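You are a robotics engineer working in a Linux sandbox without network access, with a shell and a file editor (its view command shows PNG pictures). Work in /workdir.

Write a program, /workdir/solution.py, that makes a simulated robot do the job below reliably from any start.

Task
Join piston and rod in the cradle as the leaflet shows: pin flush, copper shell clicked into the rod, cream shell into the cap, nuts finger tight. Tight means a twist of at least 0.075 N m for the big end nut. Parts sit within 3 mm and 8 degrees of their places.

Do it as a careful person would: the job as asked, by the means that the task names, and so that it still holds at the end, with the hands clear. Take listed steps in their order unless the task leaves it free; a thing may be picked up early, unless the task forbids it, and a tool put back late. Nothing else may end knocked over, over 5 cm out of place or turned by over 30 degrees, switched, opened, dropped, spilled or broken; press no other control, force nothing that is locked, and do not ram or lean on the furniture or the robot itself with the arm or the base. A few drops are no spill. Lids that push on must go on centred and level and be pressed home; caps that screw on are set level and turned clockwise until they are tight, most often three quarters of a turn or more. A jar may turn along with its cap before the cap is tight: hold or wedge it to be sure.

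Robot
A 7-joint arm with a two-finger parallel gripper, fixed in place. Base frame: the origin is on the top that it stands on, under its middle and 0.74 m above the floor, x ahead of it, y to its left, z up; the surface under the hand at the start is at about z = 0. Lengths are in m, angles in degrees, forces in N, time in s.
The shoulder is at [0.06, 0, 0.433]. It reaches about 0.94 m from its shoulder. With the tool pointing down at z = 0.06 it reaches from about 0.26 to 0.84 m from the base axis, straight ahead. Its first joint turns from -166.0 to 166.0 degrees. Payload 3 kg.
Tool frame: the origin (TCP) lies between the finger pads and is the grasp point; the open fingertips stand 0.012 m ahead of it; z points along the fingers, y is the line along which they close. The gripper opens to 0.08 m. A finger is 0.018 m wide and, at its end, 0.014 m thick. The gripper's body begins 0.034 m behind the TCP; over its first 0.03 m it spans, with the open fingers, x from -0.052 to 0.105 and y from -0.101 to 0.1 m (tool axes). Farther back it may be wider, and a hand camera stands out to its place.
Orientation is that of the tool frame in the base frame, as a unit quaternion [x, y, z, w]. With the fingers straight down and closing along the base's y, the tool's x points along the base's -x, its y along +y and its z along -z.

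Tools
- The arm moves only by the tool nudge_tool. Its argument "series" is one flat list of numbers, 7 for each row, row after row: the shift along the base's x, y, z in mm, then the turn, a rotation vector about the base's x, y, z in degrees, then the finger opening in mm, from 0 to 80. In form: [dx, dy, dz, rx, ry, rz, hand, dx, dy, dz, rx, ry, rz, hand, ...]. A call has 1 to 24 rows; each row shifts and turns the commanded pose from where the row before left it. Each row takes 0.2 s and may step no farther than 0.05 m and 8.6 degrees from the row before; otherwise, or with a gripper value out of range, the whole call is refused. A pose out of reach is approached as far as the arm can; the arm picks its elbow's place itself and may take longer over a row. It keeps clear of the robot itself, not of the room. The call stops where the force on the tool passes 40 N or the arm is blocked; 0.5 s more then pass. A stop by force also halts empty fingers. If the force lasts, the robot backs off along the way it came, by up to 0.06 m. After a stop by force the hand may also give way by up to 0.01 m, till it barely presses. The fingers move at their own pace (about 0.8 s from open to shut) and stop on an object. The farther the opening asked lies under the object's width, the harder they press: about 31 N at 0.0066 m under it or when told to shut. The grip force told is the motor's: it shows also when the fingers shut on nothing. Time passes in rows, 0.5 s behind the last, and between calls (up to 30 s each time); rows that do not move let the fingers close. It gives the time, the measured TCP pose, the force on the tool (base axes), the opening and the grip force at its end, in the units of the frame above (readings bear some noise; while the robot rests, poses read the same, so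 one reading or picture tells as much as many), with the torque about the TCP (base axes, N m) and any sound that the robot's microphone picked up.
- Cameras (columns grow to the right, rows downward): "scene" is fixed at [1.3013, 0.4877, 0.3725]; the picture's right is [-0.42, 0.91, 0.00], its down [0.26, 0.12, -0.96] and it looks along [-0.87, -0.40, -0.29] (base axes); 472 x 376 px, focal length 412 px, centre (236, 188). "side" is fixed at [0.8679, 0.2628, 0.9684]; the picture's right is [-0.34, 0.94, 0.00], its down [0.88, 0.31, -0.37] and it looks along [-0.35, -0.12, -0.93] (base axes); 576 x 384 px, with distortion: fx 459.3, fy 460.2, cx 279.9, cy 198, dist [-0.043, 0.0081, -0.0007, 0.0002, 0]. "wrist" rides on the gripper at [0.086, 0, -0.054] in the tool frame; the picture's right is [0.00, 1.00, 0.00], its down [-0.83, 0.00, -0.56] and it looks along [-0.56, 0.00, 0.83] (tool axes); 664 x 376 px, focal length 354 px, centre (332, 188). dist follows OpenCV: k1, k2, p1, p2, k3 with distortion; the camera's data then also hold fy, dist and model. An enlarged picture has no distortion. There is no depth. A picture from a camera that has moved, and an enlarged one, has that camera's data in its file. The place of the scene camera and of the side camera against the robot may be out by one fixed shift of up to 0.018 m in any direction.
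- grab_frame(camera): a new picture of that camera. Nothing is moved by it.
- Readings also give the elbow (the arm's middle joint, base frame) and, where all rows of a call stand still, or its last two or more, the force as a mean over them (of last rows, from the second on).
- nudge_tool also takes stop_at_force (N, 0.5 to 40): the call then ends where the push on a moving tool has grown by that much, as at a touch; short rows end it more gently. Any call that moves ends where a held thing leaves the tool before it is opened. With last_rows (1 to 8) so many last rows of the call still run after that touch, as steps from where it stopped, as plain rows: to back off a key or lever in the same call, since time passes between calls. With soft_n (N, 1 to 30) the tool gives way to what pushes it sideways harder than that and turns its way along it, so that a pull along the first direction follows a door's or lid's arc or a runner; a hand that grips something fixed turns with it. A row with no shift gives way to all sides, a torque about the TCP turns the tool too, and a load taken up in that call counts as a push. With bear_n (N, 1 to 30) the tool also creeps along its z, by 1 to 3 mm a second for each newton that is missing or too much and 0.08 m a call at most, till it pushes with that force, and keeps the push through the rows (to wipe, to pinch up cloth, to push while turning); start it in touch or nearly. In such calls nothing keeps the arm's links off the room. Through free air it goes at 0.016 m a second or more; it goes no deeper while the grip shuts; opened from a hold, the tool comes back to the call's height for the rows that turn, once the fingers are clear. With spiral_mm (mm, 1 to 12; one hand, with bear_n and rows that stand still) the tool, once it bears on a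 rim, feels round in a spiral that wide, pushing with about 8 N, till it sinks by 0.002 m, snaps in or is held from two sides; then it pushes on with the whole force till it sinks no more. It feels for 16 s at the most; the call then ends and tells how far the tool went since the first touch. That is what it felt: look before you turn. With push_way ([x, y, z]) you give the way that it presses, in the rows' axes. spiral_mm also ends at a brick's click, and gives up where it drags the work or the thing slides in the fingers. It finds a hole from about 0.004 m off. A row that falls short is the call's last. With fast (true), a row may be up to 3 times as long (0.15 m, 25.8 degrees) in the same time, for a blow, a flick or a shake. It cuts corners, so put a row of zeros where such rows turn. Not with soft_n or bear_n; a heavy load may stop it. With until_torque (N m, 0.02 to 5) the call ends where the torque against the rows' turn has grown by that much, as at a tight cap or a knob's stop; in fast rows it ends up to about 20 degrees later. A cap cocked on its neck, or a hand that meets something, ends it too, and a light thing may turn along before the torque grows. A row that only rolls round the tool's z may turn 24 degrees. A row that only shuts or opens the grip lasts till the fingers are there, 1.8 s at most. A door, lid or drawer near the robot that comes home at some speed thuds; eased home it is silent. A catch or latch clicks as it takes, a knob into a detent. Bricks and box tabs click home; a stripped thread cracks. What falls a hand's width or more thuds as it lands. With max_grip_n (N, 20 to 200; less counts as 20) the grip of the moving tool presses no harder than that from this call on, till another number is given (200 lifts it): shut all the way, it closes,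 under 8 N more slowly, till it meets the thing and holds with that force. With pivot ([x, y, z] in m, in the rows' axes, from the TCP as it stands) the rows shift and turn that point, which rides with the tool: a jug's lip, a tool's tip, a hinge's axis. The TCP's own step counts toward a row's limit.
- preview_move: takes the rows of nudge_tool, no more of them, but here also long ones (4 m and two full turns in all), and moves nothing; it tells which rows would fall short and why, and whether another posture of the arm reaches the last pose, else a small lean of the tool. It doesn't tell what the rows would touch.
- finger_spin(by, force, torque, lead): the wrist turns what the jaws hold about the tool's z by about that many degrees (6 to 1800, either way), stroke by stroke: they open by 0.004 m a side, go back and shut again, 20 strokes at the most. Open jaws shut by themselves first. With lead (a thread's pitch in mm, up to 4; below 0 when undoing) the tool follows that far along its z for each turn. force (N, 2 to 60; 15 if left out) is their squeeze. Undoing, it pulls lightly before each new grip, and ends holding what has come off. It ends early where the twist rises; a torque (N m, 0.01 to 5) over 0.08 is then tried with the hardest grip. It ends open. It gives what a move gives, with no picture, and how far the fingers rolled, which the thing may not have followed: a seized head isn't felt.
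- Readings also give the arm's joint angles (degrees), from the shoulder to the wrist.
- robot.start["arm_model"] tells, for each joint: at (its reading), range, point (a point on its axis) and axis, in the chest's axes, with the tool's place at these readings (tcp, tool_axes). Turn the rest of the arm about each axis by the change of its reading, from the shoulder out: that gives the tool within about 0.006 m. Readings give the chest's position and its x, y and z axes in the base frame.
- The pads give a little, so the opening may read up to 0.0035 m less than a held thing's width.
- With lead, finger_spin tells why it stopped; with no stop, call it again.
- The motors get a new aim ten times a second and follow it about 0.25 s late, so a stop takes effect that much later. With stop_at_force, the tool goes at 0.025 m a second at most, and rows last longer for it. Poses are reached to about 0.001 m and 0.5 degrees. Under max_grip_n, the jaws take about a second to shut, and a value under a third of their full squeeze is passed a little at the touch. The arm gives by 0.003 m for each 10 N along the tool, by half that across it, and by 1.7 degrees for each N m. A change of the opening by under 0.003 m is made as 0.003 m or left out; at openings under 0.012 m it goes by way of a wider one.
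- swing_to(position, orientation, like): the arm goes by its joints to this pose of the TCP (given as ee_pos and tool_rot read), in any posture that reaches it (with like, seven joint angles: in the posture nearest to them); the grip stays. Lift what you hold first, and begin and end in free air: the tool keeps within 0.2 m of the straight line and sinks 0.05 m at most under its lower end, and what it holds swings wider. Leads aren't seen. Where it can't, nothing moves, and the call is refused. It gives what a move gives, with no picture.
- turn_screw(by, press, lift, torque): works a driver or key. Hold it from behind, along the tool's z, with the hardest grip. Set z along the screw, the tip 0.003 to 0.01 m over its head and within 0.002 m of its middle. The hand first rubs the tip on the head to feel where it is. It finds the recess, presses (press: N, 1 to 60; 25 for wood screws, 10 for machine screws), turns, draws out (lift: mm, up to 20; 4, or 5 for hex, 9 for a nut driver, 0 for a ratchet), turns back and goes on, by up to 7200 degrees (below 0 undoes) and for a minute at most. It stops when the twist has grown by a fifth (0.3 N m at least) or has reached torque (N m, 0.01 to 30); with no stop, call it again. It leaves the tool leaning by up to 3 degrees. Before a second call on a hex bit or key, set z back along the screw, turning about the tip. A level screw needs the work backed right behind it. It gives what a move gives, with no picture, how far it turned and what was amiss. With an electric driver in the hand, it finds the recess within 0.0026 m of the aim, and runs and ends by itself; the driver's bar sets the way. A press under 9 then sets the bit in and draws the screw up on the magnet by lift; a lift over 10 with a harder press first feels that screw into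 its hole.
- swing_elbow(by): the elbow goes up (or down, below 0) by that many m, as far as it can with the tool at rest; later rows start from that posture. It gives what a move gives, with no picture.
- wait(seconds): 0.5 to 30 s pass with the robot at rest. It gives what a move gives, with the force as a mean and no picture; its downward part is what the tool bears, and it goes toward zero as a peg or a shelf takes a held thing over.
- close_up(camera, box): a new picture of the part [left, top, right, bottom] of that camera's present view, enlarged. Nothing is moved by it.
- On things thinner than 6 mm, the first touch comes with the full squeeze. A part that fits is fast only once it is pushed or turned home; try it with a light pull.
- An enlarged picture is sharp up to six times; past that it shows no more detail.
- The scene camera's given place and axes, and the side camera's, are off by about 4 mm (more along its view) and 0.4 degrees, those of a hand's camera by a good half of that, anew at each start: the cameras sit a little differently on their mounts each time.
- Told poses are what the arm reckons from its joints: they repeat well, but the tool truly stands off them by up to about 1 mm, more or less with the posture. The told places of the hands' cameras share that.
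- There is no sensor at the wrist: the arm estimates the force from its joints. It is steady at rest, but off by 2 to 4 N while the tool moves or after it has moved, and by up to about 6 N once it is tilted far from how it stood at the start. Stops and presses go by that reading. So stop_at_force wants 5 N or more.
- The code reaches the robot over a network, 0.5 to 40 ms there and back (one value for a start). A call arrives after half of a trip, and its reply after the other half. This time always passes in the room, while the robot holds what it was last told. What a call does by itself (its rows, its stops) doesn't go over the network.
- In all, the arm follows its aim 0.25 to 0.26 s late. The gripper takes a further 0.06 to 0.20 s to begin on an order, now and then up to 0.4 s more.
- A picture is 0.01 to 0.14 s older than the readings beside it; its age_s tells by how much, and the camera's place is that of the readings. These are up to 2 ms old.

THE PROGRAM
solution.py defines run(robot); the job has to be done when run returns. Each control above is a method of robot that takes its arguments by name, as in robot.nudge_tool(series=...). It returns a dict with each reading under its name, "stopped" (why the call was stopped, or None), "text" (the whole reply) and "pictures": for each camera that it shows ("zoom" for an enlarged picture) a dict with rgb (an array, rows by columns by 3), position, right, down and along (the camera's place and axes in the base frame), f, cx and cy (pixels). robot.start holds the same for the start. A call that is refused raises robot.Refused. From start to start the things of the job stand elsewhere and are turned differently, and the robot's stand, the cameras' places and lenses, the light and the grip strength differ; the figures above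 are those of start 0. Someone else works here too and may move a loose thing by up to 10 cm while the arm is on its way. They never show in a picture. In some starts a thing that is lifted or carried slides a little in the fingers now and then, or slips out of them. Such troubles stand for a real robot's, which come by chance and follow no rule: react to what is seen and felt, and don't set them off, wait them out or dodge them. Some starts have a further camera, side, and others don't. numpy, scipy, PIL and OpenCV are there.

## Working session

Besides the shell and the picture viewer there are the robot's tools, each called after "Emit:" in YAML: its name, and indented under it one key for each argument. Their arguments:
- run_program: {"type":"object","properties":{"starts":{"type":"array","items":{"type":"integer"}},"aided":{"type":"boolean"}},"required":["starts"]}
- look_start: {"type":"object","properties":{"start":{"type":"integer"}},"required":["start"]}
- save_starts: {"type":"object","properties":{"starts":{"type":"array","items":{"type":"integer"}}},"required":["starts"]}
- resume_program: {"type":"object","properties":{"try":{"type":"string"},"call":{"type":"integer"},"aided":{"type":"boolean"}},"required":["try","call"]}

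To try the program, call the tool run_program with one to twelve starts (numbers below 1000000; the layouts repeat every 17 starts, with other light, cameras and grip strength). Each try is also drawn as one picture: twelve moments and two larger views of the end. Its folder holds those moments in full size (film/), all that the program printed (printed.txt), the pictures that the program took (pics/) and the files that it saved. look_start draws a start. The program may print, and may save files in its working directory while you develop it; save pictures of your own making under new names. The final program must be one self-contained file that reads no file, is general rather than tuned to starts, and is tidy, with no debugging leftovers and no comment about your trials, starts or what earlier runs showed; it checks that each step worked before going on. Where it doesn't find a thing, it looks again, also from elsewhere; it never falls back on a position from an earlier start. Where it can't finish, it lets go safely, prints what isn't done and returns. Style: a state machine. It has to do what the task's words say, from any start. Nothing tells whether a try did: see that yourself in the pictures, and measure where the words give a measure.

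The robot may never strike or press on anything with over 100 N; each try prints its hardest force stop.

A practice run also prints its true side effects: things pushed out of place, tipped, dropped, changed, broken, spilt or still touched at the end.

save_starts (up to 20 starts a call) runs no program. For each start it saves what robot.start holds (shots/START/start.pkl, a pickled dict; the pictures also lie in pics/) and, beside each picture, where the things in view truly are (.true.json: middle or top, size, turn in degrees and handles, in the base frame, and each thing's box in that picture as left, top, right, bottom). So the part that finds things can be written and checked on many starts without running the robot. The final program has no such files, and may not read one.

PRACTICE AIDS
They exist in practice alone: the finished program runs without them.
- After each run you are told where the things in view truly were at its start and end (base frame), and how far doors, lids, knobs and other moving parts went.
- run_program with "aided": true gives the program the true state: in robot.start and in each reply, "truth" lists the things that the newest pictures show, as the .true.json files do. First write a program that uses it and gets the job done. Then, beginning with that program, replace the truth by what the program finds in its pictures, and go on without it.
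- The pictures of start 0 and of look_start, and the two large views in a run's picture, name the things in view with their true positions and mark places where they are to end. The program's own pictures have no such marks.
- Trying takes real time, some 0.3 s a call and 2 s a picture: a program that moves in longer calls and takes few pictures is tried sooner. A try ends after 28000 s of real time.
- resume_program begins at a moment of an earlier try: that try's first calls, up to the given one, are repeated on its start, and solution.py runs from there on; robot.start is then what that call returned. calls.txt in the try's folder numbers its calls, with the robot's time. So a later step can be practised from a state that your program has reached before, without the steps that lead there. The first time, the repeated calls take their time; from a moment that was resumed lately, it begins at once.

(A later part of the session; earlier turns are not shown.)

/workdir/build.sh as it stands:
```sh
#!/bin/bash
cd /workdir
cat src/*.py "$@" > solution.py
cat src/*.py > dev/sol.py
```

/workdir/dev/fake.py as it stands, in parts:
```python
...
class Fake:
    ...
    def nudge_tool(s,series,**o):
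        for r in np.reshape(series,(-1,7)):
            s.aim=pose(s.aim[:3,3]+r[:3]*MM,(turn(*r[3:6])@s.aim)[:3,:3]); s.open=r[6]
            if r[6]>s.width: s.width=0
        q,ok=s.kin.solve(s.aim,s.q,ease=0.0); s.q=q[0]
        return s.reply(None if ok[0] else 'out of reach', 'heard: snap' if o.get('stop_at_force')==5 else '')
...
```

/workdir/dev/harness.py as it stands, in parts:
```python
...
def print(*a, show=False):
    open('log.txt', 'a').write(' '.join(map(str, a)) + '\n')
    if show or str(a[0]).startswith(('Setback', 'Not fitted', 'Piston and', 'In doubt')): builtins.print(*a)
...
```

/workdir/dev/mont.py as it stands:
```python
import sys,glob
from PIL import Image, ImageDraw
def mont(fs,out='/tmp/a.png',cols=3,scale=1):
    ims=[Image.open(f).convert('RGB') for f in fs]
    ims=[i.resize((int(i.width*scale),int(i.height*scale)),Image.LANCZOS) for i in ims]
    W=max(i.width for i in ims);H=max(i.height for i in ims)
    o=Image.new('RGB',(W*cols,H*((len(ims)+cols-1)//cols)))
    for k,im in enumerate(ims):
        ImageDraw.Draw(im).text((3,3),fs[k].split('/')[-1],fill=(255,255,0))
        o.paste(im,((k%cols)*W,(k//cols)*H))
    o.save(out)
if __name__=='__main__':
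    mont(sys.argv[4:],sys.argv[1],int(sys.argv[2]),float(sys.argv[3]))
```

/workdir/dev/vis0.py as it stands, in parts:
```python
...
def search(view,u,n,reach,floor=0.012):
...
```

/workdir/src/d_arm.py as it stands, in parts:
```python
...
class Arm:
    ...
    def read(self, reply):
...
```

```bash
cd /workdir && grep -n "plan StandRod" runs/031_start523/log.txt | head; sed -n '/plan StandRod/,$p' runs/031_start523/log.txt | cut -c1-330 | head -70
```

```text
35:plan StandRod rod cost 4.2 w25.8 skew (0, 0, 0) tilt -2 > 88 [ 73.  42. -30. 134.  62.  21.  79.] [ 27.  35.  10. 139. 125.  79.   5.]
43:plan StandRod rod cost 5.9 w25.8 skew (0, 0, 0) tilt -14 > 76 [  -2.   43.   33.  128.  -63.   40. -187.] [ 68.  68.  -2.  59. -26. 125. -26.]
55:plan StandRod rod cost 5.4 w13 skew (0, 0, 0) tilt 86 > 85 [ 35.  74.   3.  61.  42. 120.  31.] [ 35.  70.   4.  66.  47. 126.  33.]
86:plan StandRod rod cost 7.1 w25.8 skew (0, 0, 0) tilt -76 > -76 [  49.   33.   -9.  145.  132.   77. -181.] [  43.   28.   -2.  140.  128.   69. -167.]
plan StandRod rod cost 4.2 w25.8 skew (0, 0, 0) tilt -2 > 88 [ 73.  42. -30. 134.  62.  21.  79.] [ 27.  35.  10. 139. 125.  79.   5.]
  track rod [151] 0.76/136 moved [-0.38  0.28 -0.62] [-0.06  0.22 -0.01] sway [ 0.  0. -0.]
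  track rod [159] 0.39/10 moved [ 1.53  0.09 10.57] [0.02 4.9  0.  ] sway [-0.01 -0.02 -0.01]
Setback: the rod has shifted in the fingers.
 #164 nudge_tool [  0.    0.  -30.3   0.    0.    0. ] g0 {'stop_at_force': 5} [445.6 238.9  30.7] F [0.5, 0.6, -3.1] T [-0.05, 0.25, 0.0] o24.3/36.7  stopped in row 13: FORCE's line, as far along as the tool got 
push rod 3.99 0.2
== saved 168 t 263.4 real 332 cpu 69
  measure rod [170, 173] 0.80/317 [-190.31 -101.36   22.02] up [-1. -0.  0.] moved [-0.26  9.01 -3.93]
plan StandRod rod cost 5.9 w25.8 skew (0, 0, 0) tilt -14 > 76 [  -2.   43.   33.  128.  -63.   40. -187.] [ 68.  68.  -2.  59. -26. 125. -26.]
  track rod [178] 0.65/101 moved [-0.11  0.15 -0.36] [-0.06  0.14 -0.04] sway [ 0.  0. -0.]
  track rod [186] 0.55/51 moved [-0.05 -0.43  2.81] [-0.13  1.53 -0.01] sway [ 0.09  0.07 -0.12]
  track rod [189] 0.61/66 moved [0.67 0.1  0.14] [ 0.08 -0.7  -0.13] sway [-0.03  0.03 -0.03]
push rod 1.36 0.5
push rod 1.53 0.4
 #194 nudge_tool [-0.88 38.98  8.93  0.    0.    0.  ] g34  [337.7 475.  137.5] F [1.8, 2.1, -1.3] T [-0.1, 0.19, -0.18] o33.5/0.0   ['out of reach, approached as far as the arm can: row 2 (row 2: the arm is stretched; short by 0.009 m and 0.0 degrees)']
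 #195 nudge_tool [-0.39  8.81  0.93  0.09  0.18  0.02] g34  [337.6 474.5 137.1] F [2.9, 2.0, -1.0] T [0.11, 0.27, -0.14] o33.5/0.0   ['out of reach, approached as far as the arm can: row 1 (row 1: the arm is stretched; short by 0.009 m and 0.0 degrees)']
Setback: the arm was held up: None.
 #197 nudge_tool [-0.6  24.38 65.49  0.    0.    0.  ] g40 {'stop_at_force': 8} [336.8 475.8 138.1] F [3.6, 1.9, -1.0] T [0.29, 0.32, -0.37] o39.5/0.0   ['out of reach, approached as far as the arm can: row 1 (row 1: the arm is stretched; short by 0.005 m and 0.0 degrees)']
== saved 197 t 305.4 real 365 cpu 73
  measure rod [201, 204] 0.72/193 [  0.51   7.34 131.65] up [0.   0.11 0.99] moved [-1.39  0.2  -1.7 ]
plan StandRod rod cost 5.4 w13 skew (0, 0, 0) tilt 86 > 85 [ 35.  74.   3.  61.  42. 120.  31.] [ 35.  70.   4.  66.  47. 126.  33.]
  track rod [209] 0.58/42 moved [-0.06 -0.2  -0.12] [0.38 0.27 0.06] sway [ 0. -0.  0.]
  track rod [216] 0.63/32 moved [-0.1  -0.97 -0.19] [ 0.14 -0.06 -0.19] sway [ 0.07 -0.08  0.01]
  track rod [218] 0.59/28 moved [ 0.07 -0.25 -0.03] [-0.09  0.07 -0.1 ] sway [ 0.03 -0.09  0.  ]
 #220 nudge_tool [ -0.    0.  -27.5   0.   -0.    0. ] g0 {'stop_at_force': 6} [354.  439.8 156.7] F [5.8, 2.4, -1.4] T [0.15, -0.5, 0.45] o13.0/37.1  stopped in row 4: FORCE's line, as far along as the tool got 
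push rod 23.69 0.3
  track rod [222] 0.62/32 moved [ 0.02 -0.04  0.12] [-0.   -0.01 -0.  ] sway [ 0.   -0.19 -0.01]
 #224 nudge_tool [ -0.    0.  -27.5  -0.   -0.    0. ] g0 {'stop_at_force': 6} [354.  439.7 156.6] F [4.8, 2.1, -1.8] T [0.21, -0.46, 0.31] o13.0/36.5  stopped in row 4: FORCE's line, as far along as the tool got 
push rod 23.71 0.3
  track rod [226] 0.61/30 moved [ 0.04 -0.1  -0.07] [0.02 0.01 0.01] sway [ 0.01 -0.15  0.01]
 #228 nudge_tool [ -0.    0.  -27.5   0.   -0.   -0. ] g0 {'stop_at_force': 6} [354.  438.7 157.1] F [5.1, 1.3, -0.4] T [0.43, -0.35, 0.4] o13.0/37.2  stopped in row 4: FORCE's line, as far along as the tool got 
push rod 24.14 0.3
  track rod [230] 0.59/28 moved [-0.06  0.11 -0.12] [-0.08 -0.08 -0.04] sway [-0.01 -0.24  0.02]
 #232 nudge_tool [ -0.    0.  -27.5  -0.   -0.    0. ] g0 {'stop_at_force': 6} [354.  441.7 157.3] F [5.9, 0.4, -0.9] T [0.29, -0.36, 0.3] o13.0/37.1  stopped in row 4: FORCE's line, as far along as the tool got 
push rod 24.22 0.4
  track rod [234] 0.60/29 moved [ 0.11 -0.09  0.3 ] [0.14 0.09 0.01] sway [ 0.   -0.13 -0.02]
 #236 nudge_tool [ -0.    0.  -27.5   0.    0.   -0. ] g0 {'stop_at_force': 6} [354.4 437.4 157.1] F [5.3, 0.3, -1.9] T [0.28, -0.4, 0.13] o13.0/36.7  stopped in row 4: FORCE's line, as far along as the tool got 
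push rod 24.33 0.4
  track rod [238] 0.59/28 moved [ 0.02 -0.05 -0.04] [-0.09 -0.05  0.03] sway [-0.   -0.17  0.01]
 #240 nudge_tool [ -0.    0.  -27.5   0.    0.   -0. ] g0 {'stop_at_force': 6} [354.7 442.7 157.3] F [4.2, 1.1, 0.3] T [0.42, -0.6, 0.12] o13.0/37.1  stopped in row 4: FORCE's line, as far along as the tool got 
push rod 24.5 0.3
  track rod [242] 0.63/33 moved [ 0.06 -0.02  0.04] [-0.07 -0.   -0.02] sway [-0.   -0.16  0.  ]
 #244 nudge_tool [ -0.    0.  -27.5  -0.    0.   -0. ] g0 {'stop_at_force': 6} [354.4 435.3 157.4] F [4.9, 2.2, -1.8] T [0.1, -0.49, 0.35] o13.0/36.8  stopped in row 4: FORCE's line, as far along as the tool got 
push rod 24.64 0.3
  track rod [247] 0.60/29 moved [-0.13  0.   -0.35] [-0.08 -0.13 -0.02] sway [ 0.01 -0.3   0.02]
 #249 nudge_tool [ -0.    0.  -27.5  -0.    0.   -0. ] g0 {'stop_at_force': 6} [353.3 444.2 157.1] F [4.4, 1.2, -1.4] T [0.24, -0.72, 0.2] o13.0/36.6  stopped in row 4: FORCE's line, as far along as the tool got 
push rod 23.95 0.3
Setback: the rod does not go in.
push rod 0.68 0.2
== saved 257 t 373.2 real 434 cpu 80
  measure rod [261, 264] 0.71/186 [  0.5    7.41 131.49] up [0.   0.11 0.99] moved [-0.25 -0.01 -0.15]
plan StandRod rod cost 7.1 w25.8 skew (0, 0, 0) tilt -76 > -76 [  49.   33.   -9.  145.  132.   77. -181.] [  43.   28.   -2.  140.  128.   69. -167.]
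  track rod [270] 0.69/67 moved [-0.12  0.31  0.1 ] [0.19 0.04 0.14] sway [-0. -0. -0.]
 #276 swing_to   [342.2 426.8 179.5] F [1.7, -2.1, 0.0] T [-0.07, -0.19, 0.23] o26.0/37.0 [49, 27, -6, 144, 133, 71, -178] the force on the tool passed its limit at 48 N (the readings are from after the stop); the commanded pose is now the measured one ['stopped: the force on the tool passed its limit at 48 N (the readings are f
Setback: the arm was held up: the force on the tool passed its limit at 48 N (the readings are from after the stop); the commanded pose is now the measured one.
Setback: the arm was held up: None.
 #282 nudge_tool [  0.    0.  -30.3  -0.   -0.   -0. ] g0 {'stop_at_force': 5} [337.4 435.6 156.3] F [2.3, -2.1, 0.4] T [-0.18, 0.06, 0.53] o25.5/36.9  stopped in row 5: FORCE's line, as far along as the tool got 
push rod 25.49 0.2
== saved 287 t 416.6 real 468 cpu 84
  measure failed the rod is not where it seemed to be 291 [  0.08   6.61 156.48]
Setback: the rod is not where it seemed to be.
== saved 293 t 429.6 real 478 cpu 85
  measure rod [329, 331] 0.77/284 [45.94 25.52 62.88] up [ 0.75  0.   -0.66] moved [-0.02  0.16  0.37]
== saved 331 t 474.6 real 529 cpu 103
  measure rod [333, 335] 0.79/331 [46.21 25.35 62.93] up [ 0.75 -0.   -0.66] moved [0.17 0.27 0.05]
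plan LayDown rod cost 6.4 w73 skew (0, 0, 0) tilt -19 > 22 [  48.   50.   16.   97.  -15.   55. -172.] [ 24.  37.   5. 128. -43.  34. -22.]
  track rod [338] 0.77/112 moved [ 0.25  0.12 -0.05] [-0.17 -0.22 -0.02] sway [-0. -0. -0.]
Setback: the arm finds no way to its goal.
push rod 0.7 0.1
== saved 349 t 507.0 real 564 cpu 112
```

```bash
cd /workdir && grep -n -B12 -A6 "second nut has slipped" runs/031_start513/log.txt | cut -c1-360; echo ------; sed -n '/plan StandRod/,/plan LayDown pin/p' runs/031_start515/log.txt | cut -c1-260 | head -50
```

```text
183-  track first nut [672] 0.89/180 moved [0.3  0.16 0.22] [  0.1   -0.16 -13.82] sway [ 0.1  -0.19 -0.04]
184-nut at [ 1.16 -0.64  0.4 ] 76.0
185- #674 finger_spin  {'by': 40.0, 'force': 20, 'lead': 1.25, 'torque': 0.15} [198.8 440.3 211.8] F [0.2, 0.1, 0.4] T [0.06, 0.18, 0.07] o20.6/0.1  the twist at the wrist rose to the torque asked for ['fingers rolled: 2.0', 'strokes: 2', 'stopped: the twist at the wrist rose to the torque asked for']
186-spin 40 [ 0.67 -1.04 14.49] -170 -89
187-  track first nut [675] 0.88/177 moved [-0.08 -0.08 -0.13] [ 0.1   0.   -2.32] sway [ 0.01 -0.16 -0.02]
188-nut at [ 1.06 -0.69  0.26] 73.6
189-== saved 676 t 1142.1 real 1226 cpu 185
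190-  track rod [680, 683] 0.74/156 moved [0.4  0.01 0.07] [-0.27  0.27 -0.83] sway [-0.1  -0.13  0.03]
191-  measure second nut [685, 687] 0.82/301 [  -8.29 -190.33    6.92] up [-0.87  0.5   0.  ] moved [0.2  0.14 0.05]
192-plan LayDown second nut cost 3.8 w15 skew (0, 0, 0) tilt -46 > 44 [  36.   70.    3.   67.   21.   84. -155.] [ 37.  44.  -0. 115.   6.  65.   3.]
193-  track second nut [691] 0.90/177 moved [-0.2  -0.31 -0.08] [0.06 0.03 0.  ] sway [ 0.  0. -0.]
194- #696 swing_to   [452.4 432.1 103.5] F [-2.6, 0.0, -1.4] T [-0.27, 0.25, -0.02] o0.0/25.7 [35, 58, 6, 80, 20, 82, -154] the held thing left the tool; the commanded pose is now the measured one ['stopped: the held thing left the tool; the commanded pose is now the measured one']
195:Setback: the second nut has slipped out of the fingers.
196- #697 nudge_tool [0. 0. 0. 0. 0. 0.] g6  [452.8 432.7 103.5] F [-2.6, -0.7, -1.0] T [-0.1, 0.08, 0.01] o6.1/0.1   ['heard: thud, thud']
197-== saved 698 t 1179.6 real 1261 cpu 192
198-  measure failed the second nut is not where it seemed to be 738 [ 68.69 -66.75  26.4 ]
199-  measure failed the second nut is not where it seemed to be 743 [226.53   8.73  18.33]
200-  measure failed the second nut is not where it seemed to be 750 [-69.53 -67.32  26.92]
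201-  measure failed the second nut is not where it seemed to be 791 [223.65   9.58  18.79]
------
plan StandRod rod cost 3.7 w25.8 skew (0, 0, 0) tilt -10 > 80 [ -63.   29.   17.  161. -101.   16. -126.] [ -1.  49.   0.  97.  -1. 114.  -3.]
  track rod [149] 0.71/122 moved [ 0.2  -0.04 -0.42] [ 0.02 -0.37 -0.07] sway [0. 0. 0.]
  track rod [158] 0.53/45 moved [-0.2   0.09 -0.44] [-0.05  0.07  0.01] sway [-0.01  0.08  0.04]
  track rod [160] 0.54/49 moved [-0.17 -0.07 -0.12] [ 0.11 -0.2  -0.06] sway [ 0.02 -0.11 -0.04]
 #162 nudge_tool [  0.01  -0.   -27.5   -0.    -0.    -0.  ] g0 {'stop_at_force': 6} [445.5   2.1 156.6] F [-7.5, -0.3, -4.0] T [-0.14, 0.16, -0.1] o26.0/43.4  stopped in row 4: FORCE's line, as far along as the tool got 
push rod 23.34 0.2
  track rod [164] 0.52/43 moved [0.01 0.09 0.25] [ 0.05  0.02 -0.01] sway [ 0.03  0.05 -0.05]
 #166 nudge_tool [  0.01  -0.   -27.5   -0.     0.     0.  ] g0 {'stop_at_force': 6} [445.5   2.8 157.3] F [-6.3, -0.3, -3.5] T [-0.11, 0.26, -0.17] o26.0/42.8  stopped in row 4: FORCE's line, as far along as the tool got 
push rod 24.29 0.2
  track rod [168] 0.50/37 moved [-0.07 -0.07 -0.17] [ 0.07 -0.03 -0.02] sway [ 0.04 -0.09 -0.03]
 #170 nudge_tool [  0.01  -0.   -27.5   -0.     0.     0.  ] g0 {'stop_at_force': 6} [444.1   2.2 157. ] F [-5.5, 0.8, -5.1] T [-0.15, 0.38, -0.1] o26.0/42.9  stopped in row 4: FORCE's line, as far along as the tool got 
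push rod 23.82 0.3
  track rod [172] 0.53/44 moved [ 0.07 -0.02 -0.04] [ 0.   -0.08 -0.02] sway [ 0.05 -0.07 -0.06]
 #174 nudge_tool [  0.01  -0.   -27.5   -0.     0.     0.  ] g0 {'stop_at_force': 6} [446.5   2.4 157.3] F [-6.3, 0.2, -5.4] T [-0.08, 0.31, -0.12] o26.0/42.9  stopped in row 4: FORCE's line, as far along as the tool got 
push rod 24.09 0.3
  track rod [177] 0.51/41 moved [0.15 0.21 0.24] [-0.06  0.04  0.04] sway [ 0.06  0.18 -0.05]
 #179 nudge_tool [  0.01  -0.   -27.5   -0.    -0.     0.  ] g0 {'stop_at_force': 6} [442.7   2.1 157.1] F [-6.0, 0.9, -3.4] T [-0.19, 0.3, -0.07] o26.0/43.1  stopped in row 4: FORCE's line, as far along as the tool got 
push rod 24.05 0.7
  track rod [181] 0.48/32 moved [ 0.01  0.01 -0.06] [ 0.02 -0.01 -0.01] sway [ 0.05 -0.   -0.03]
 #184 nudge_tool [  0.01  -0.   -27.5   -0.     0.    -0.  ] g0 {'stop_at_force': 6} [448.1   3.1 157.2] F [-7.5, -0.1, -4.2] T [-0.13, 0.37, -0.16] o26.0/42.8  stopped in row 4: FORCE's line, as far along as the tool got 
push rod 24.15 0.3
  track rod [186] 0.53/46 moved [-0.07  0.1  -0.1 ] [-0.1  -0.02  0.03] sway [ 0.03  0.1  -0.01]
 #188 nudge_tool [  0.01  -0.   -27.5   -0.     0.     0.  ] g0 {'stop_at_force': 6} [441.6   2.7 157. ] F [-4.7, 0.8, -3.9] T [-0.11, 0.37, -0.01] o26.0/42.6  stopped in row 4: FORCE's line, as far along as the tool got 
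push rod 23.84 0.3
  track rod [190] 0.51/40 moved [-0.1  -0.05 -0.08] [ 0.04 -0.01 -0.01] sway [ 0.06 -0.   -0.01]
 #192 nudge_tool [  0.01  -0.   -27.5    0.     0.    -0.  ] g0 {'stop_at_force': 6} [449.5   3.  157. ] F [-9.0, -0.1, -4.1] T [-0.21, 0.23, -0.21] o26.0/43.2  stopped in row 4: FORCE's line, as far along as the tool got 
push rod 23.77 0.3
Setback: the rod does not go in.
push rod 0.65 0.2
== saved 202 t 290.9 real 369 cpu 72
  measure rod [204, 209] 0.81/362 [-198.53 -100.24   21.97] up [-1.  0.  0.] moved [ 1.05  0.2  -0.35]
plan StandRod rod cost 8.2 w25.8 skew (0, 0, 0) tilt 2 > 92 [ 23.  32. -25. 162. 135.  19.  45.] [ -1.  58.   0.  88.  -1. 126.  -4.]
  track rod [212] 0.75/134 moved [-0.02  0.3  -0.41] [-0.01  0.02 -0.03] sway [ 0. -0. -0.]
  track rod [221] 0.52/45 moved [ 0.14 -0.13  0.35] [0.16 0.18 0.  ] sway [ 0.01 -0.13 -0.03]
  track rod [223] 0.50/39 moved [ 0.04 -0.04 -0.37] [-0.    0.01  0.05] sway [0.06 0.01 0.03]
push rod 0.15 0.2
push rod 0.45 0.3
  track rod [232, 234] 0.72/221 moved [ 0.19  0.08 -0.59] [ 0.39 -0.15  0.04] sway [0.13 0.09 0.13]
inspect rod [ 0.35  0.5  -0.59] [ 0.39 -0.15  0.04]
== saved 234 t 339.9 real 416 cpu 77
  track rod [236, 238] 0.72/234 moved [-0.09 -0.09 -0.09] [-0.19 -0.1   0.09] sway [ 0.04 -0.11  0.02]
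  measure pin [240, 242] 0.85/227 [230.66  10.22  19.59] up [ 0.03 -0.    1.  ] moved [ 0.53  0.59 -0.69]
plan LayDown pin cost 7.3 w16 skew (0, 0, 0) tilt 34 > 32 [ -42.   55.   36.  117. -142.   23.  -67.] [-15.  53.   1.  94.  25.  59.  27.]
```

```bash
cd /workdir && sed -n 214,226p runs/031_start523/calls.txt | cut -c1-300; sed -n 268,278p runs/031_start523/calls.txt | cut -c1-300; ls runs/031_start513 | grep -v ov_ | head -30; for d in runs/03[01]_* runs/02[89]_*; do grep -H "slipped out" $d/log.txt | sed 's/runs.//; s/.log.txt:Setback: the//; s/has slipped out of the fingers.//' ; done | tr '\n' ';'
```

```text
214 333.7 s swing_to
215 334.5 s swing_to
216 334.5 s grab_frame
217 335.7 s nudge_tool
218 335.7 s grab_frame
219 336.7 s nudge_tool
220 338.0 s nudge_tool
221 338.7 s nudge_tool
222 338.7 s grab_frame
223 339.7 s nudge_tool
224 341.1 s nudge_tool
225 341.8 s nudge_tool
226 341.8 s grab_frame
268 392.4 s swing_to
269 393.4 s nudge_tool
270 393.4 s grab_frame
271 394.2 s nudge_tool
272 397.2 s nudge_tool
273 398.1 s nudge_tool
274 399.2 s nudge_tool
275 399.9 s nudge_tool
276 400.9 s swing_to
277 401.9 s swing_to
278 402.8 s swing_to
calls.txt
film.png
log.txt
printed.txt
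solution.py
state_1067.pkl
state_110.pkl
state_132.pkl
state_173.pkl
state_20.pkl
state_203.pkl
state_240.pkl
state_285.pkl
state_307.pkl
state_352.pkl
state_391.pkl
state_441.pkl
state_471.pkl
state_519.pkl
state_553.pkl
state_593.pkl
state_624.pkl
state_676.pkl
state_698.pkl
state_882.pkl
030_start408 rod ;030_start408 rod ;030_start408 pin ;030_start408 copper shell ;030_start408 first nut ;030_start415 cream shell ;030_start424 cap ;030_start424 cap ;031_start510 cap ;031_start511 cap ;031_start513 piston ;031_start513 copper shell ;031_start513 second nut ;031_start515 copper shell ;031_start515 cream shell ;028_start205 cap ;028_start209 cap ;028_start209 second nut ;028_start216 cream shell ;028_start216 cap ;029_start309 cream shell ;029_start311 piston ;029_start311 rod ;029_start311 copper shell ;029_start311 copper shell ;029_start314 copper shell ;029_start320 piston ;029_start320 rod ;029_start320 second nut ;
```

```bash
cd /workdir && for d in runs/02[6-9]_* runs/03[01]_*; do [ -f $d/log.txt ] || continue; echo "$(basename $d) $(sed -n '/plan StandRod/,/inspect rod/p' $d/log.txt | grep -E '^(push|plan StandRod|enter)' | sed -E 's/plan StandRod rod cost [0-9.]+ //; s/skew \(0, 0, 0\) //; s/\[[^]]*\] \[/[/; s/push rod/p/' | tr -s ' ' | tr '\n' '|' | cut -c1-200)"; done; diff <(sed -n '/^class Step:/,/^class InsertPin/p' runs/030_start408/solution.py) <(sed -n '/^class Step:/,/^class InsertPin/p' runs/031_start515/solution.py)
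```

```text
026_start11 w25.8 skew 0.0 tilt -10 > 80 [-14. 52. -0. 92. -15. 115. -12.]|enter rod (0, 0) 0.45|
026_start2 w25.8 skew 0.0 tilt -10 > 80 [ 36. 61. -1. 73. -11. 125. -11.]|w25.8 skew 0.0 tilt -10 > 80 [ 36. 61. -1. 73. -11. 125. -11.]|enter rod (0, 0) 0.7|
026_start7 w25.8 skew 0.0 tilt -10 > 80 [ 40. 60. -0. 75. -6. 125. -8.]|enter rod (0, 0) 0.73|
026_start8 w25.8 skew 0.0 tilt -14 > 76 [ 39. 57. -0. 79. -6. 120. -7.]|enter rod (0, 0) 23.69|enter rod (0, 0) 0.5|
027_start102 w25.8 tilt -10 > 80 [ 31. 55. -1. 86. -15. 118. -13.]|enter rod (0, 0) 0.3|
027_start103 
027_start105 w25.8 tilt -10 > 80 [ 75. 64. -1. 69. -18. 126. -17.]|enter rod (0, 0) 24.29|enter rod (0, 0) 0.8|
027_start106 
027_start107 
027_start108 w25.8 tilt -10 > 80 [ 40. 60. -0. 75. -6. 125. -8.]|enter rod (0, 0) 23.48|enter rod (0, 0) 0.5|
027_start111 w25.8 tilt -10 > 80 [ 35. 53. -0. 90. -11. 117. -10.]|enter rod (0, 0) 24.01|enter rod (0, 0) 0.33|
027_start112 w25.8 tilt -14 > 76 [ 55. 58. 1. 76. 12. 120. 6.]|enter rod (0, 0) 0.55|
027_start114 
027_start115 
027_start116 w25.8 tilt -10 > 80 [ 43. 60. 0. 76. -1. 124. -4.]|enter rod (0, 0) 0.33|
027_start117 w25.8 tilt -10 > 80 [ 52. 52. 1. 91. 8. 116. 2.]|enter rod (0, 0) 0.5|
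028_start205 w25.8 tilt -14 > 76 [ 47. 56. 0. 81. 3. 119. -1.]|enter rod (0, 0) 0.62|
028_start206 w25.8 tilt -10 > 80 [ 36. 61. -1. 73. -11. 125. -11.]|enter rod (0, 0) 0.47|
028_start208 w25.8 tilt -14 > 76 [ 39. 57. -0. 80. -6. 120. -7.]|enter rod (0, 0) 0.16|
028_start209 w25.8 tilt -10 > 80 [ -1. 49. 0. 97. -1. 114. -3.]|enter rod (0, 0) 0.3|
028_start212 w25.8 tilt -10 > 80 [ 40. 60. -0. 75. -6. 125. -7.]|enter rod (0, 0) 0.6|
028_start216 w25.8 tilt -10 > 80 [ 39. 60. -0. 75. -6. 125. -7.]|enter rod (0, 0) 0.88|
028_start217 w25.8 tilt -6 > 84 [ 29. 32. 10. 139. 126. 74. 7.]|enter rod (0, 0) 0.91|
028_start220 w25.8 tilt -10 > 80 [ 43. 51. 0. 92. -1. 116. -4.]|enter rod (0, 0) 0.29|
029_start307 w25.8 tilt -14 > 76 [ 47. 56. 0. 81. 3. 119. -1.]|enter rod (0, 0) 0.77|
029_start308 w25.8 tilt -10 > 80 [ 36. 61. -1. 73. -11. 125. -11.]|enter rod (0, 0) 0.9|
029_start309 w25.8 tilt -10 > 80 [ 75. 64. -1. 69. -18. 126. -17.]|enter rod (0, 0) 0.82|
029_start311 w25.8 tilt -14 > 76 [ -1. 46. 0. 101. -1. 109. -3.]|w25.8 tilt -14 > 76 [ -1. 46. 0. 101. -1. 109. -3.]|enter rod (0, 0) 24.26|enter rod (0, 0) 0.71|
029_start314 w25.8 tilt -10 > 80 [ 39. 60. -0. 75. -6. 125. -7.]|enter rod (0, 0) 23.93|enter rod (0, 0) 23.83|enter rod (0.8, 0.0) 23.85|enter rod (-0.8, 0.0) 24.04|enter rod (0.0, 0.8) 24.12|enter rod (0.0, -0.8
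029_start315 w25.8 tilt -10 > 80 [ 35. 53. -0. 90. -11. 117. -10.]|enter rod (0, 0) 0.36|
029_start318 w25.8 tilt -14 > 76 [ 39. 57. -0. 80. -6. 120. -7.]|enter rod (0, 0) 0.73|
029_start320 w25.8 tilt -10 > 80 [ 43. 59. 0. 76. -1. 124. -4.]|w25.8 tilt -10 > 80 [ 43. 59. 0. 76. -1. 124. -4.]|w25.8 tilt 10 > -80 [ 32. 61. 15. 76. -9. 125. -176.]|enter rod (0, 0) 0.24|
030_start408 w25.8 tilt -10 > 80 [ 31. 54. -1. 86. -15. 118. -13.]|w25.8 tilt -10 > 80 [ 31. 54. -1. 86. -15. 118. -13.]|w25.8 tilt -10 > 80 [ 31. 54. -1. 86. -15. 118. -13.]|enter rod (0, 0) 0.66|
030_start412 w25.8 tilt -10 > 80 [ 40. 60. -0. 76. -6. 124. -7.]|enter rod (0, 0) 0.56|
030_start414 w25.8 tilt -10 > 80 [ 40. 60. -0. 75. -6. 125. -8.]|enter rod (0, 0) 24.06|enter rod (0, 0) 0.7|
030_start415 w25.8 tilt -10 > 80 [ 39. 60. -0. 75. -6. 125. -7.]|enter rod (0, 0) 24.14|enter rod (0, 0) 1.22|
030_start416 w25.8 tilt -10 > 80 [ 40. 60. -0. 75. -6. 125. -7.]|enter rod (0, 0) 0.61|
030_start418 w25.8 tilt -14 > 76 [ 55. 58. 1. 77. 12. 120. 6.]|enter rod (0, 0) 0.61|
030_start421 w25.8 tilt -2 > 88 [ 27. 35. 10. 138. 125. 79. 5.]|enter rod (0, 0) 0.34|
030_start424 w25.8 tilt -10 > 80 [ 43. 51. 0. 93. -2. 116. -4.]|enter rod (0, 0) 24.35|enter rod (0, 0) 23.89|enter rod (1.4, 0) 0.77|
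031_start510 w25.8 tilt -10 > 80 [ 31. 54. -1. 87. -16. 118. -13.]|p 24.26 0.1|p 0.39 0.1|p 0.29 0.2|
031_start511 w25.8 tilt -14 > 76 [ 47. 56. 0. 80. 3. 119. -1.]|p 0.59 0.1|p 0.7 0.2|
031_start513 w25.8 tilt -10 > 80 [ 75. 64. -1. 68. -18. 126. -18.]|p 23.79 0.3|p 0.63 0.3|p 0.55 0.1|
031_start515 w25.8 tilt -10 > 80 [ -1. 49. 0. 97. -1. 114. -3.]|p 23.34 0.2|p 24.29 0.2|p 23.82 0.3|p 24.09 0.3|p 24.05 0.7|p 24.15 0.3|p 23.84 0.3|p 23.77 0.3|p 0.65 0.2|w25.8 tilt 2 > 92 [ -1. 58. 0. 88. -1. 126
031_start518 w25.8 tilt -10 > 80 [ 39. 60. -0. 75. -6. 125. -7.]|p 0.15 0.2|p 0.57 0.2|
031_start519 w25.8 tilt -10 > 80 [ 35. 53. -0. 90. -11. 117. -10.]|p 0.37 0.1|p 0.19 0.3|
031_start523 w25.8 tilt -2 > 88 [ 27. 35. 10. 139. 125. 79. 5.]|p 3.99 0.2|w25.8 tilt -14 > 76 [ 68. 68. -2. 59. -26. 125. -26.]|p 1.36 0.5|p 1.53 0.4|w13 tilt 86 > 85 [ 35. 70. 4. 66. 47. 126. 33.]|p 23.69 0.3|p 
031_start524 w25.8 tilt -10 > 80 [ 43. 59. 0. 76. -1. 124. -4.]|p 0.37 0.2|p 0.79 0.2|
36d35
<             print('rod moved', apart(seen.pose, bench.rod.pose), seen.agreement)
59d57
<             print('enter', self.part.name, aside, round(left, 2))
74d71
<         print('inspect', part.name, error[:3, 3] / MM, Rotation.from_matrix(error[:3, :3]).as_rotvec(degrees=True))
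130,131c127,128
<         left = self.hand.push(*[pose(seat[:3, 3]) @ turn(*axis * a) @ pose(R=seat[:3, :3]) for a in (8, 6, 4, 2, 0.7)], force=8)
<         print('lean', left, apart(self.part.pose, seat))
---
>         leaning = [pose(seat[:3, 3]) @ turn(*axis * a) @ pose(R=seat[:3, :3]) for a in (8, 6, 4, 2, 0.7)]
>         self.hand.push(*leaning, force=8)
```

```bash
cd /workdir && python3 dev/mont.py /tmp/m.png 2 1.0 runs/031_start515/ov_0158.jpg runs/031_start515/ov_0160.jpg runs/031_start515/ov_0223.jpg runs/031_start523/ov_0218.jpg; grep "inspect piston" runs/031_*/log.txt
```

```text
runs/031_start510/log.txt:inspect piston [-0.01 -0.43  0.32] [-0.07  0.18 -0.21]
runs/031_start510/log.txt:inspect piston [-0.08 -0.55  0.37] [ 0.01  0.11 -0.98]
runs/031_start511/log.txt:inspect piston [-0.03 -0.21  0.28] [-0.06  0.17  0.04]
runs/031_start511/log.txt:inspect piston [-0.08 -0.4   0.27] [-0.05  0.05 -1.03]
runs/031_start513/log.txt:inspect piston [ 0.19 -0.36  0.51] [-0.12  0.12  0.17]
runs/031_start515/log.txt:inspect piston [0.33 0.24 0.43] [-0.01 -0.04 -0.01]
runs/031_start515/log.txt:inspect piston [-0.16 -0.53  0.37] [-0.04 -0.05 -0.66]
runs/031_start518/log.txt:inspect piston [0.06 0.34 0.39] [-0.26  0.04  0.51]
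runs/031_start518/log.txt:inspect piston [-0.14 -0.42  0.16] [-0.27 -0.03 -0.81]
runs/031_start519/log.txt:inspect piston [-0.11 -0.2   0.51] [-0.22  0.03 -1.15]
runs/031_start519/log.txt:inspect piston [ 0.08 -0.33  0.43] [-0.13  0.09 -0.52]
runs/031_start523/log.txt:inspect piston [0.06 0.15 0.45] [-0.01  0.16 -0.21]
runs/031_start524/log.txt:inspect piston [ 0.1  -0.1   0.33] [-0.05  0.05  0.12]
runs/031_start524/log.txt:inspect piston [-0.08 -0.54  0.31] [-0.02 -0.01 -0.97]
```

```bash
cd /workdir && cat > dev/r_false.py <<'EOF'

def run(robot):
    def nudge(dz, n, **o):
        r = robot.nudge_tool(series=[0, 0, dz / n, 0, 0, 0, 0] * n, **o)
        print(dz, o, np.round(np.array(r['ee_pos']) * 1000, 1), r['force'], round(r['opening'] * 1000, 1), (r['stopped'] or '')[:30])
        return r
    print(robot.start['clock'], robot.start['ee_pos'], robot.start['force'], robot.start['opening'])
    z0 = robot.start['ee_pos'][2] * 1000
    for force, n in ((6, 12), (6, 12), (8, 12), (10, 12), (6, 23)):
        r = robot.wait(seconds=0.5)
        nudge(z0 + 35 - r['ee_pos'][2] * 1000, 3)
        nudge(-1.5, 1)
        r = nudge(-27.5, n, stop_at_force=force)
        if r['stopped']:
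            nudge(z0 + 6 - r['ee_pos'][2] * 1000, 10, stop_at_force=force)
EOF
./build.sh dev/r_false.py
```

```text
(no output)
```

Emit:
resume_program:
  try: "031_start515"
  call: 160

```text
start 515: the program ran to its end; ended at 277 s after 20 calls; force stops 0; side effects: wr rod is still touched; picture: runs/032_start515/film.png
truly, at the start (base frame, m): slipper piston middle [0.283, 0.06, 0.036], turned 4.0 degrees; forged rod middle [0.241, -0.095, 0.022], turned -99.0 degrees; bright piston pin middle [0.67, 0.015, 0.02], turned -88.0 degrees; big end cap middle [0.511, -0.122, 0.027], turned -46.0 degrees; copper rod shell middle [0.324, -0.187, 0.01], turned -85.0 degrees; cream cap shell middle [0.591, -0.175, 0.017], turned -153.0 degrees; big end nut middle [0.781, 0.124, 0.007], turned 92.0 degrees; big end nut middle [0.455, -0.196, 0.007], turned -152.0 degrees; piston cradle middle [0.44, 0.005, 0.089], turned 0.0 degrees; piston job board middle [0.44, -0.015, 0.012], turned 0.0 degrees; piston leaflet middle [0.347, 0.318, 0.133], turned -7.0 degrees
truly, at the end (base frame, m): slipper piston middle [0.44, 0.005, 0.07], turned 0.0 degrees; forged rod middle [0.441, 0.002, 0.169], turned 180.0 degrees; bright piston pin middle [0.67, 0.015, 0.02], turned -90.0 degrees; big end cap middle [0.511, -0.122, 0.027], turned -46.0 degrees; copper rod shell middle [0.324, -0.187, 0.01], turned -85.0 degrees; cream cap shell middle [0.591, -0.175, 0.017], turned -153.0 degrees; big end nut middle [0.781, 0.124, 0.007], turned 92.0 degrees; big end nut middle [0.455, -0.196, 0.007], turned -152.0 degrees; piston cradle middle [0.44, 0.005, 0.089], turned 0.0 degrees; piston job board middle [0.44, -0.015, 0.012], turned 0.0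 degrees; piston leaflet middle [0.347, 0.318, 0.133], turned -7.0 degrees
245.7 [0.446, 0.0022, 0.1621] [-6.8, 0.7, -3.9] 0.026
35.099999999999994 {} [445.2   2.1 196.5] [-7.3, -0.3, -4.4] 26.0 
-1.5 {} [445.7   2.8 195.8] [-6.3, -0.9, -6.0] 26.0 
-27.5 {'stop_at_force': 6} [445.    2.4 167.9] [-5.6, -1.2, -4.1] 26.0 
29.099999999999994 {} [445.9   2.3 196.9] [-5.9, 0.1, -7.3] 26.0 
-1.5 {} [445.7   2.4 195.3] [-7.1, 1.1, -7.6] 26.0 
-27.5 {'stop_at_force': 6} [445.    2.6 168. ] [-6.4, 1.4, -3.9] 26.0 
29.0 {} [445.5   2.6 197.2] [-6.8, -0.2, -6.5] 26.0 
-1.5 {} [445.3   2.6 195.4] [-6.7, 0.4, -6.7] 26.0 
-27.5 {'stop_at_force': 8} [445.8   2.5 168.2] [-5.5, 1.0, -3.9] 26.0 
29.299999999999983 {} [445.2   2.4 197.7] [-6.5, -0.5, -6.3] 26.0 
-1.5 {} [445.1   2.5 195.7] [-7.2, 0.1, -5.1] 26.0 
-27.5 {'stop_at_force': 10} [445.5   1.9 168.2] [-7.2, -0.3, -5.4] 26.0 
28.799999999999983 {} [445.6   2.7 197.5] [-6.9, 1.3, -6.2] 26.0 
-1.5 {} [445.4   2.8 195.7] [-7.3, 0.4, -5.8] 26.0 
-27.5 {'stop_at_force': 6} [445.6   2.2 168.4] [-6.1, 0.0, -4.4] 26.0
```

```bash
cd /workdir && cat > dev/r_false.py <<'EOF'

def run(robot):
    def nudge(dz, n, dx=0, dy=0, **o):
        r = robot.nudge_tool(series=[dx / n, dy / n, dz / n, 0, 0, 0, 0] * n, **o)
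        print(round(dz, 1), o, np.round(np.array(r['ee_pos']) * 1000, 1), r['force'], r['wrist_torque'], round(r['opening'] * 1000, 1), (r['stopped'] or '')[:30])
        return r
    print(robot.start['clock'], robot.start['ee_pos'], robot.start['force'], robot.start['opening'])
    z0 = robot.start['ee_pos'][2] * 1000
    for k in range(3):
        nudge(-1.5, 1)
        r = nudge(-27.5, 12, stop_at_force=6)
        if r['stopped']:
            if k == 0:
                robot.close_up(camera='wrist', box=[232, 150, 432, 376])
                robot.grab_frame(camera='scene')
            r = nudge(z0 - 29 - r['ee_pos'][2] * 1000, 10, stop_at_force=6)
        nudge(z0 - r['ee_pos'][2] * 1000, 3)
    for k in range(9):
        nudge(-1, 1)
        r = robot.wait(seconds=0.5)
        print('   ', r['force'])
EOF
./build.sh dev/r_false.py
```

```text
(no output)
```

Emit:
resume_program:
  try: "031_start515"
  call: 160

```text
start 515: the program ran to its end; ended at 275 s after 27 calls; force stops 0; side effects: wr rod is still touched; picture: runs/033_start515/film.png
truly, at the start (base frame, m): slipper piston middle [0.283, 0.06, 0.036], turned 4.0 degrees; forged rod middle [0.241, -0.095, 0.022], turned -99.0 degrees; bright piston pin middle [0.67, 0.015, 0.02], turned -88.0 degrees; big end cap middle [0.511, -0.122, 0.027], turned -46.0 degrees; copper rod shell middle [0.324, -0.187, 0.01], turned -85.0 degrees; cream cap shell middle [0.591, -0.175, 0.017], turned -153.0 degrees; big end nut middle [0.781, 0.124, 0.007], turned 92.0 degrees; big end nut middle [0.455, -0.196, 0.007], turned -152.0 degrees; piston cradle middle [0.44, 0.005, 0.089], turned 0.0 degrees; piston job board middle [0.44, -0.015, 0.012], turned 0.0 degrees; piston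 leaflet middle [0.347, 0.318, 0.133], turned -7.0 degrees
truly, at the end (base frame, m): slipper piston middle [0.44, 0.005, 0.07], turned 0.0 degrees; forged rod middle [0.441, 0.002, 0.154], turned 180.0 degrees; bright piston pin middle [0.67, 0.015, 0.02], turned -90.0 degrees; big end cap middle [0.511, -0.122, 0.027], turned -46.0 degrees; copper rod shell middle [0.324, -0.187, 0.01], turned -85.0 degrees; cream cap shell middle [0.591, -0.175, 0.017], turned -153.0 degrees; big end nut middle [0.781, 0.124, 0.007], turned 92.0 degrees; big end nut middle [0.455, -0.196, 0.007], turned -152.0 degrees; piston cradle middle [0.44, 0.005, 0.089], turned 0.0 degrees; piston job board middle [0.44, -0.015, 0.012], turned 0.0 degrees; piston leaflet middle [0.347, 0.318, 0.133], turned -7.0 degrees
245.7 [0.446, 0.0024, 0.1623] [-6.8, 0.7, -3.9] 0.026
-1.5 {} [446.    2.4 160. ] [-7.3, -0.2, -4.9] [-0.11, 0.27, -0.09] 26.0 
-27.5 {'stop_at_force': 6} [445.7   2.5 133.1] [-6.3, 0.8, -5.0] [-0.17, 0.3, -0.13] 26.0 
29.2 {} [445.3   2.2 162.1] [-6.6, 0.6, -7.4] [-0.18, 0.53, -0.13] 26.0 
-1.5 {} [445.2   2.4 160.4] [-6.6, 0.0, -5.3] [-0.19, 0.32, -0.15] 26.0 
-27.5 {'stop_at_force': 6} [445.4   2.1 133.2] [-5.6, -1.3, -5.8] [-0.11, 0.31, -0.36] 26.0 
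29.1 {} [445.2   2.3 162. ] [-6.7, 0.1, -5.0] [-0.1, 0.25, -0.31] 26.0 
-1.5 {} [445.2   2.3 160.7] [-5.1, -0.7, -5.3] [-0.11, 0.3, -0.31] 26.0 
-27.5 {'stop_at_force': 6} [445.5   2.3 132.3] [-6.8, 1.1, -5.8] [-0.14, 0.39, -0.06] 26.0 
30.0 {} [446.    2.6 163. ] [-6.2, -0.1, -7.5] [-0.09, 0.36, -0.2] 26.0 
-1 {} [446.    2.6 162. ] [-6.2, -0.1, -7.5] [-0.1, 0.3, -0.19] 26.0 
    [-6.2, 0.0, -7.4]
-1 {} [445.8   2.6 160.9] [-6.9, 0.8, -5.8] [-0.09, 0.16, -0.09] 26.0 
    [-6.8, 0.8, -5.5]
-1 {} [445.9   2.5 159.9] [-6.8, 0.7, -6.2] [-0.11, 0.24, -0.04] 26.0 
    [-6.7, 0.7, -6.2]
-1 {} [445.8   2.4 158.8] [-6.0, 0.4, -5.6] [-0.14, 0.2, -0.07] 26.0 
    [-6.0, 0.4, -5.6]
-1 {} [445.6   2.6 158.3] [-5.6, 0.1, -5.0] [-0.15, 0.15, -0.07] 26.0 
    [-5.4, 0.1, -5.0]
-1 {} [445.2   2.5 157. ] [-6.6, 0.8, -5.2] [-0.16, 0.16, 0.01] 26.0 
    [-6.6, 0.9, -4.9]
-1 {} [445.2   2.2 156.1] [-7.3, 0.9, -4.9] [-0.16, 0.11, -0.02] 26.0 
    [-7.3, 1.0, -5.0]
-1 {} [445.2   2.5 154.9] [-7.7, 0.3, -3.7] [-0.19, 0.01, -0.06] 26.0 
    [-7.7, 0.3, -3.5]
-1 {} [445.7   2.  154. ] [-7.1, -0.2, -4.7] [-0.18, 0.13, -0.13] 26.0 
    [-7.1, -0.1, -4.9]
```

```bash
cd /workdir && python3 - <<'EOF'
import glob,re,collections,numpy as np
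C=collections.Counter()
for d in sorted(glob.glob('runs/02[6-9]_*')+glob.glob('runs/03[01]_*')):
    try: L=open(d+'/log.txt').read().splitlines()
    except: continue
    cur=''
    for l in L:
        if l.startswith('plan'): w=l.split(); cur=w[1]+':'+w[2]
        m=re.search(r"nudge_tool \[(.*?)\] g(\d+) \{'stop_at_force': (\d+)\}.*stopped in row (\d+)",l)
        if m:
            v=np.array(m[1].split(),float)
            C[(cur,int(m[3]),round(np.linalg.norm(v[:3])),int(m[4]))]+=1
for k in sorted(C): 
    if not k[0].startswith('InsertPin') or k[3]<8: print(k,C[k])
EOF
grep -A22 "plan StandRod" runs/029_start314/log.txt | grep -E "nudge|enter" | cut -c1-200; sed -n '/plan StandRod/,/inspect rod/p' runs/029_start314/log.txt | grep -E "enter|Setback|plan"
```

```text
('ClickShell:copper', 5, 18, 7) 6
('ClickShell:copper', 5, 18, 8) 27
('ClickShell:copper', 5, 18, 9) 11
('ClickShell:cream', 5, 18, 6) 1
('ClickShell:cream', 5, 18, 7) 23
('ClickShell:cream', 5, 18, 8) 17
('ClickShell:cream', 6, 22, 9) 1
('FitCap:cap', 6, 32, 13) 18
('FitCap:cap', 7, 28, 12) 4
('InsertPin:pin', 6, 13, 6) 1
('InsertPin:pin', 6, 30, 5) 1
('InsertPin:pin', 6, 30, 6) 1
('LayDown:cap', 5, 8, 4) 12
('LayDown:copper', 5, 8, 4) 3
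('LayDown:copper', 5, 30, 12) 1
('LayDown:copper', 7, 28, 2) 1
('LayDown:copper', 7, 28, 3) 1
('LayDown:copper', 7, 28, 12) 5
('LayDown:cream', 5, 8, 4) 3
('LayDown:first', 5, 8, 4) 1
('LayDown:first', 7, 28, 12) 1
('LayDown:piston', 5, 8, 4) 2
('LayDown:rod', 5, 40, 17) 1
('LayDown:second', 5, 8, 4) 2
('LayDown:second', 7, 28, 12) 2
('RunNut:first', 6, 6, 3) 9
('RunNut:first', 6, 7, 3) 11
('RunNut:second', 6, 6, 3) 14
('RunNut:second', 6, 7, 3) 22
('SeatPiston:piston', 6, 12, 4) 8
('SeatPiston:piston', 6, 12, 5) 29
('SeatPiston:piston', 9, 5, 2) 1
('SeatPiston:piston', 9, 6, 2) 1
('SeatPiston:piston', 9, 6, 3) 8
('SeatPiston:piston', 9, 7, 3) 2
('StandRod:rod', 5, 30, 5) 1
('StandRod:rod', 5, 30, 12) 1
('StandRod:rod', 5, 30, 13) 1
('StandRod:rod', 6, 28, 3) 4
('StandRod:rod', 6, 28, 4) 29
('StandRod:rod', 8, 9, 5) 1
 #180 nudge_tool [  0.01   0.   -27.5   -0.    -0.     0.  ] g0 {'stop_at_force': 6} [421.8 282.7 154.2] F [-2.1, 0.4, -2.2] T [-0.02, -0.06, 0.22] o25.5/35.9  stopped in row 4: FORCE's line, as far a
enter rod (0, 0) 23.93
 #184 nudge_tool [  0.01   0.   -27.5   -0.    -0.     0.  ] g0 {'stop_at_force': 6} [421.8 282.6 154.1] F [-2.3, 0.5, -1.3] T [-0.05, 0.0, 0.19] o25.5/36.9  stopped in row 4: FORCE's line, as far alo
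enter rod (0, 0) 23.83
 #188 nudge_tool [  0.01   0.   -27.5   -0.    -0.     0.  ] g0 {'stop_at_force': 6} [421.4 282.3 153.9] F [-0.5, 0.8, -2.0] T [-0.14, 0.09, 0.19] o25.5/36.1  stopped in row 4: FORCE's line, as far al
enter rod (0.8, 0.0) 23.85
 #192 nudge_tool [  0.01   0.   -27.5   -0.    -0.     0.  ] g0 {'stop_at_force': 6} [421.9 283.  154.2] F [-2.2, 0.2, -3.3] T [-0.09, 0.12, 0.21] o25.5/35.9  stopped in row 4: FORCE's line, as far al
enter rod (-0.8, 0.0) 24.04
 #196 nudge_tool [  0.01   0.   -27.5   -0.    -0.     0.  ] g0 {'stop_at_force': 6} [420.7 283.7 154.1] F [0.4, -0.2, -2.5] T [-0.05, 0.01, 0.11] o25.5/35.8  stopped in row 4: FORCE's line, as far al
enter rod (0.0, 0.8) 24.12
 #200 nudge_tool [  0.01   0.   -27.5   -0.    -0.     0.  ] g0 {'stop_at_force': 6} [421.9 282.1 153.8] F [0.1, -0.3, -2.7] T [-0.05, -0.08, 0.05] o25.5/36.5  stopped in row 3: FORCE's line, as far a
enter rod (0.0, -0.8) 23.51
enter rod (1.6, 0.0) 0.9
plan StandRod rod cost 3.5 w25.8 skew (0, 0, 0) tilt -10 > 80 [ -23.   31.   23.  153.  -77.   19. -150.] [ 39.  60.  -0.  75.  -6. 125.  -7.]
enter rod (0, 0) 23.93
enter rod (0, 0) 23.83
enter rod (0.8, 0.0) 23.85
enter rod (-0.8, 0.0) 24.04
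enter rod (0.0, 0.8) 24.12
enter rod (0.0, -0.8) 23.51
enter rod (1.6, 0.0) 0.9
```

View /tmp/m.png

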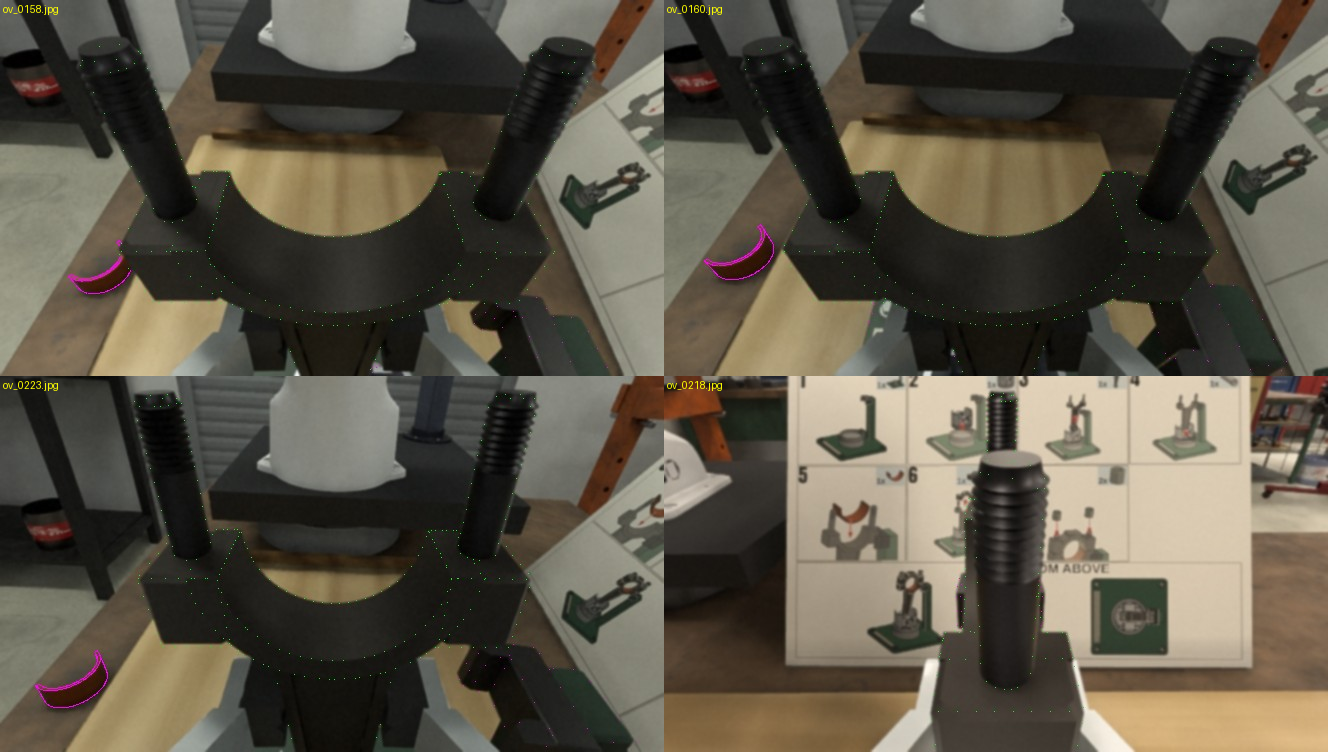

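```bash
cd /workdir && cat > dev/r_false.py <<'EOF'

def run(robot):
    def nudge(dx, dz, n, **o):
        return robot.nudge_tool(series=[dx / n, 0, dz / n, 0, 0, 0, 0] * n, **o)
    r = robot.start
    x0, _, z0 = np.array(r['ee_pos']) * 1000
    for dx in np.arange(-3, 3.1, 0.4):
        p = np.array(r['ee_pos']) * 1000
        r = nudge(x0 + dx - p[0], z0 + 3 - p[2], 2)
        r = nudge(0, -4.5, 1)
        a = np.array(r['ee_pos']) * 1000
        r = nudge(0, -13.8, 6, stop_at_force=6)
        print(round(dx, 1), np.round(a - [x0, 0, z0], 1), np.round(np.array(r['ee_pos']) * 1000 - [x0, 0, z0], 1), r['force'], (r['stopped'] or '')[:16])
        p = np.array(r['ee_pos']) * 1000
        r = nudge(0, z0 - p[2], 2)
EOF
./build.sh dev/r_false.py
```

```text
(no output)
```

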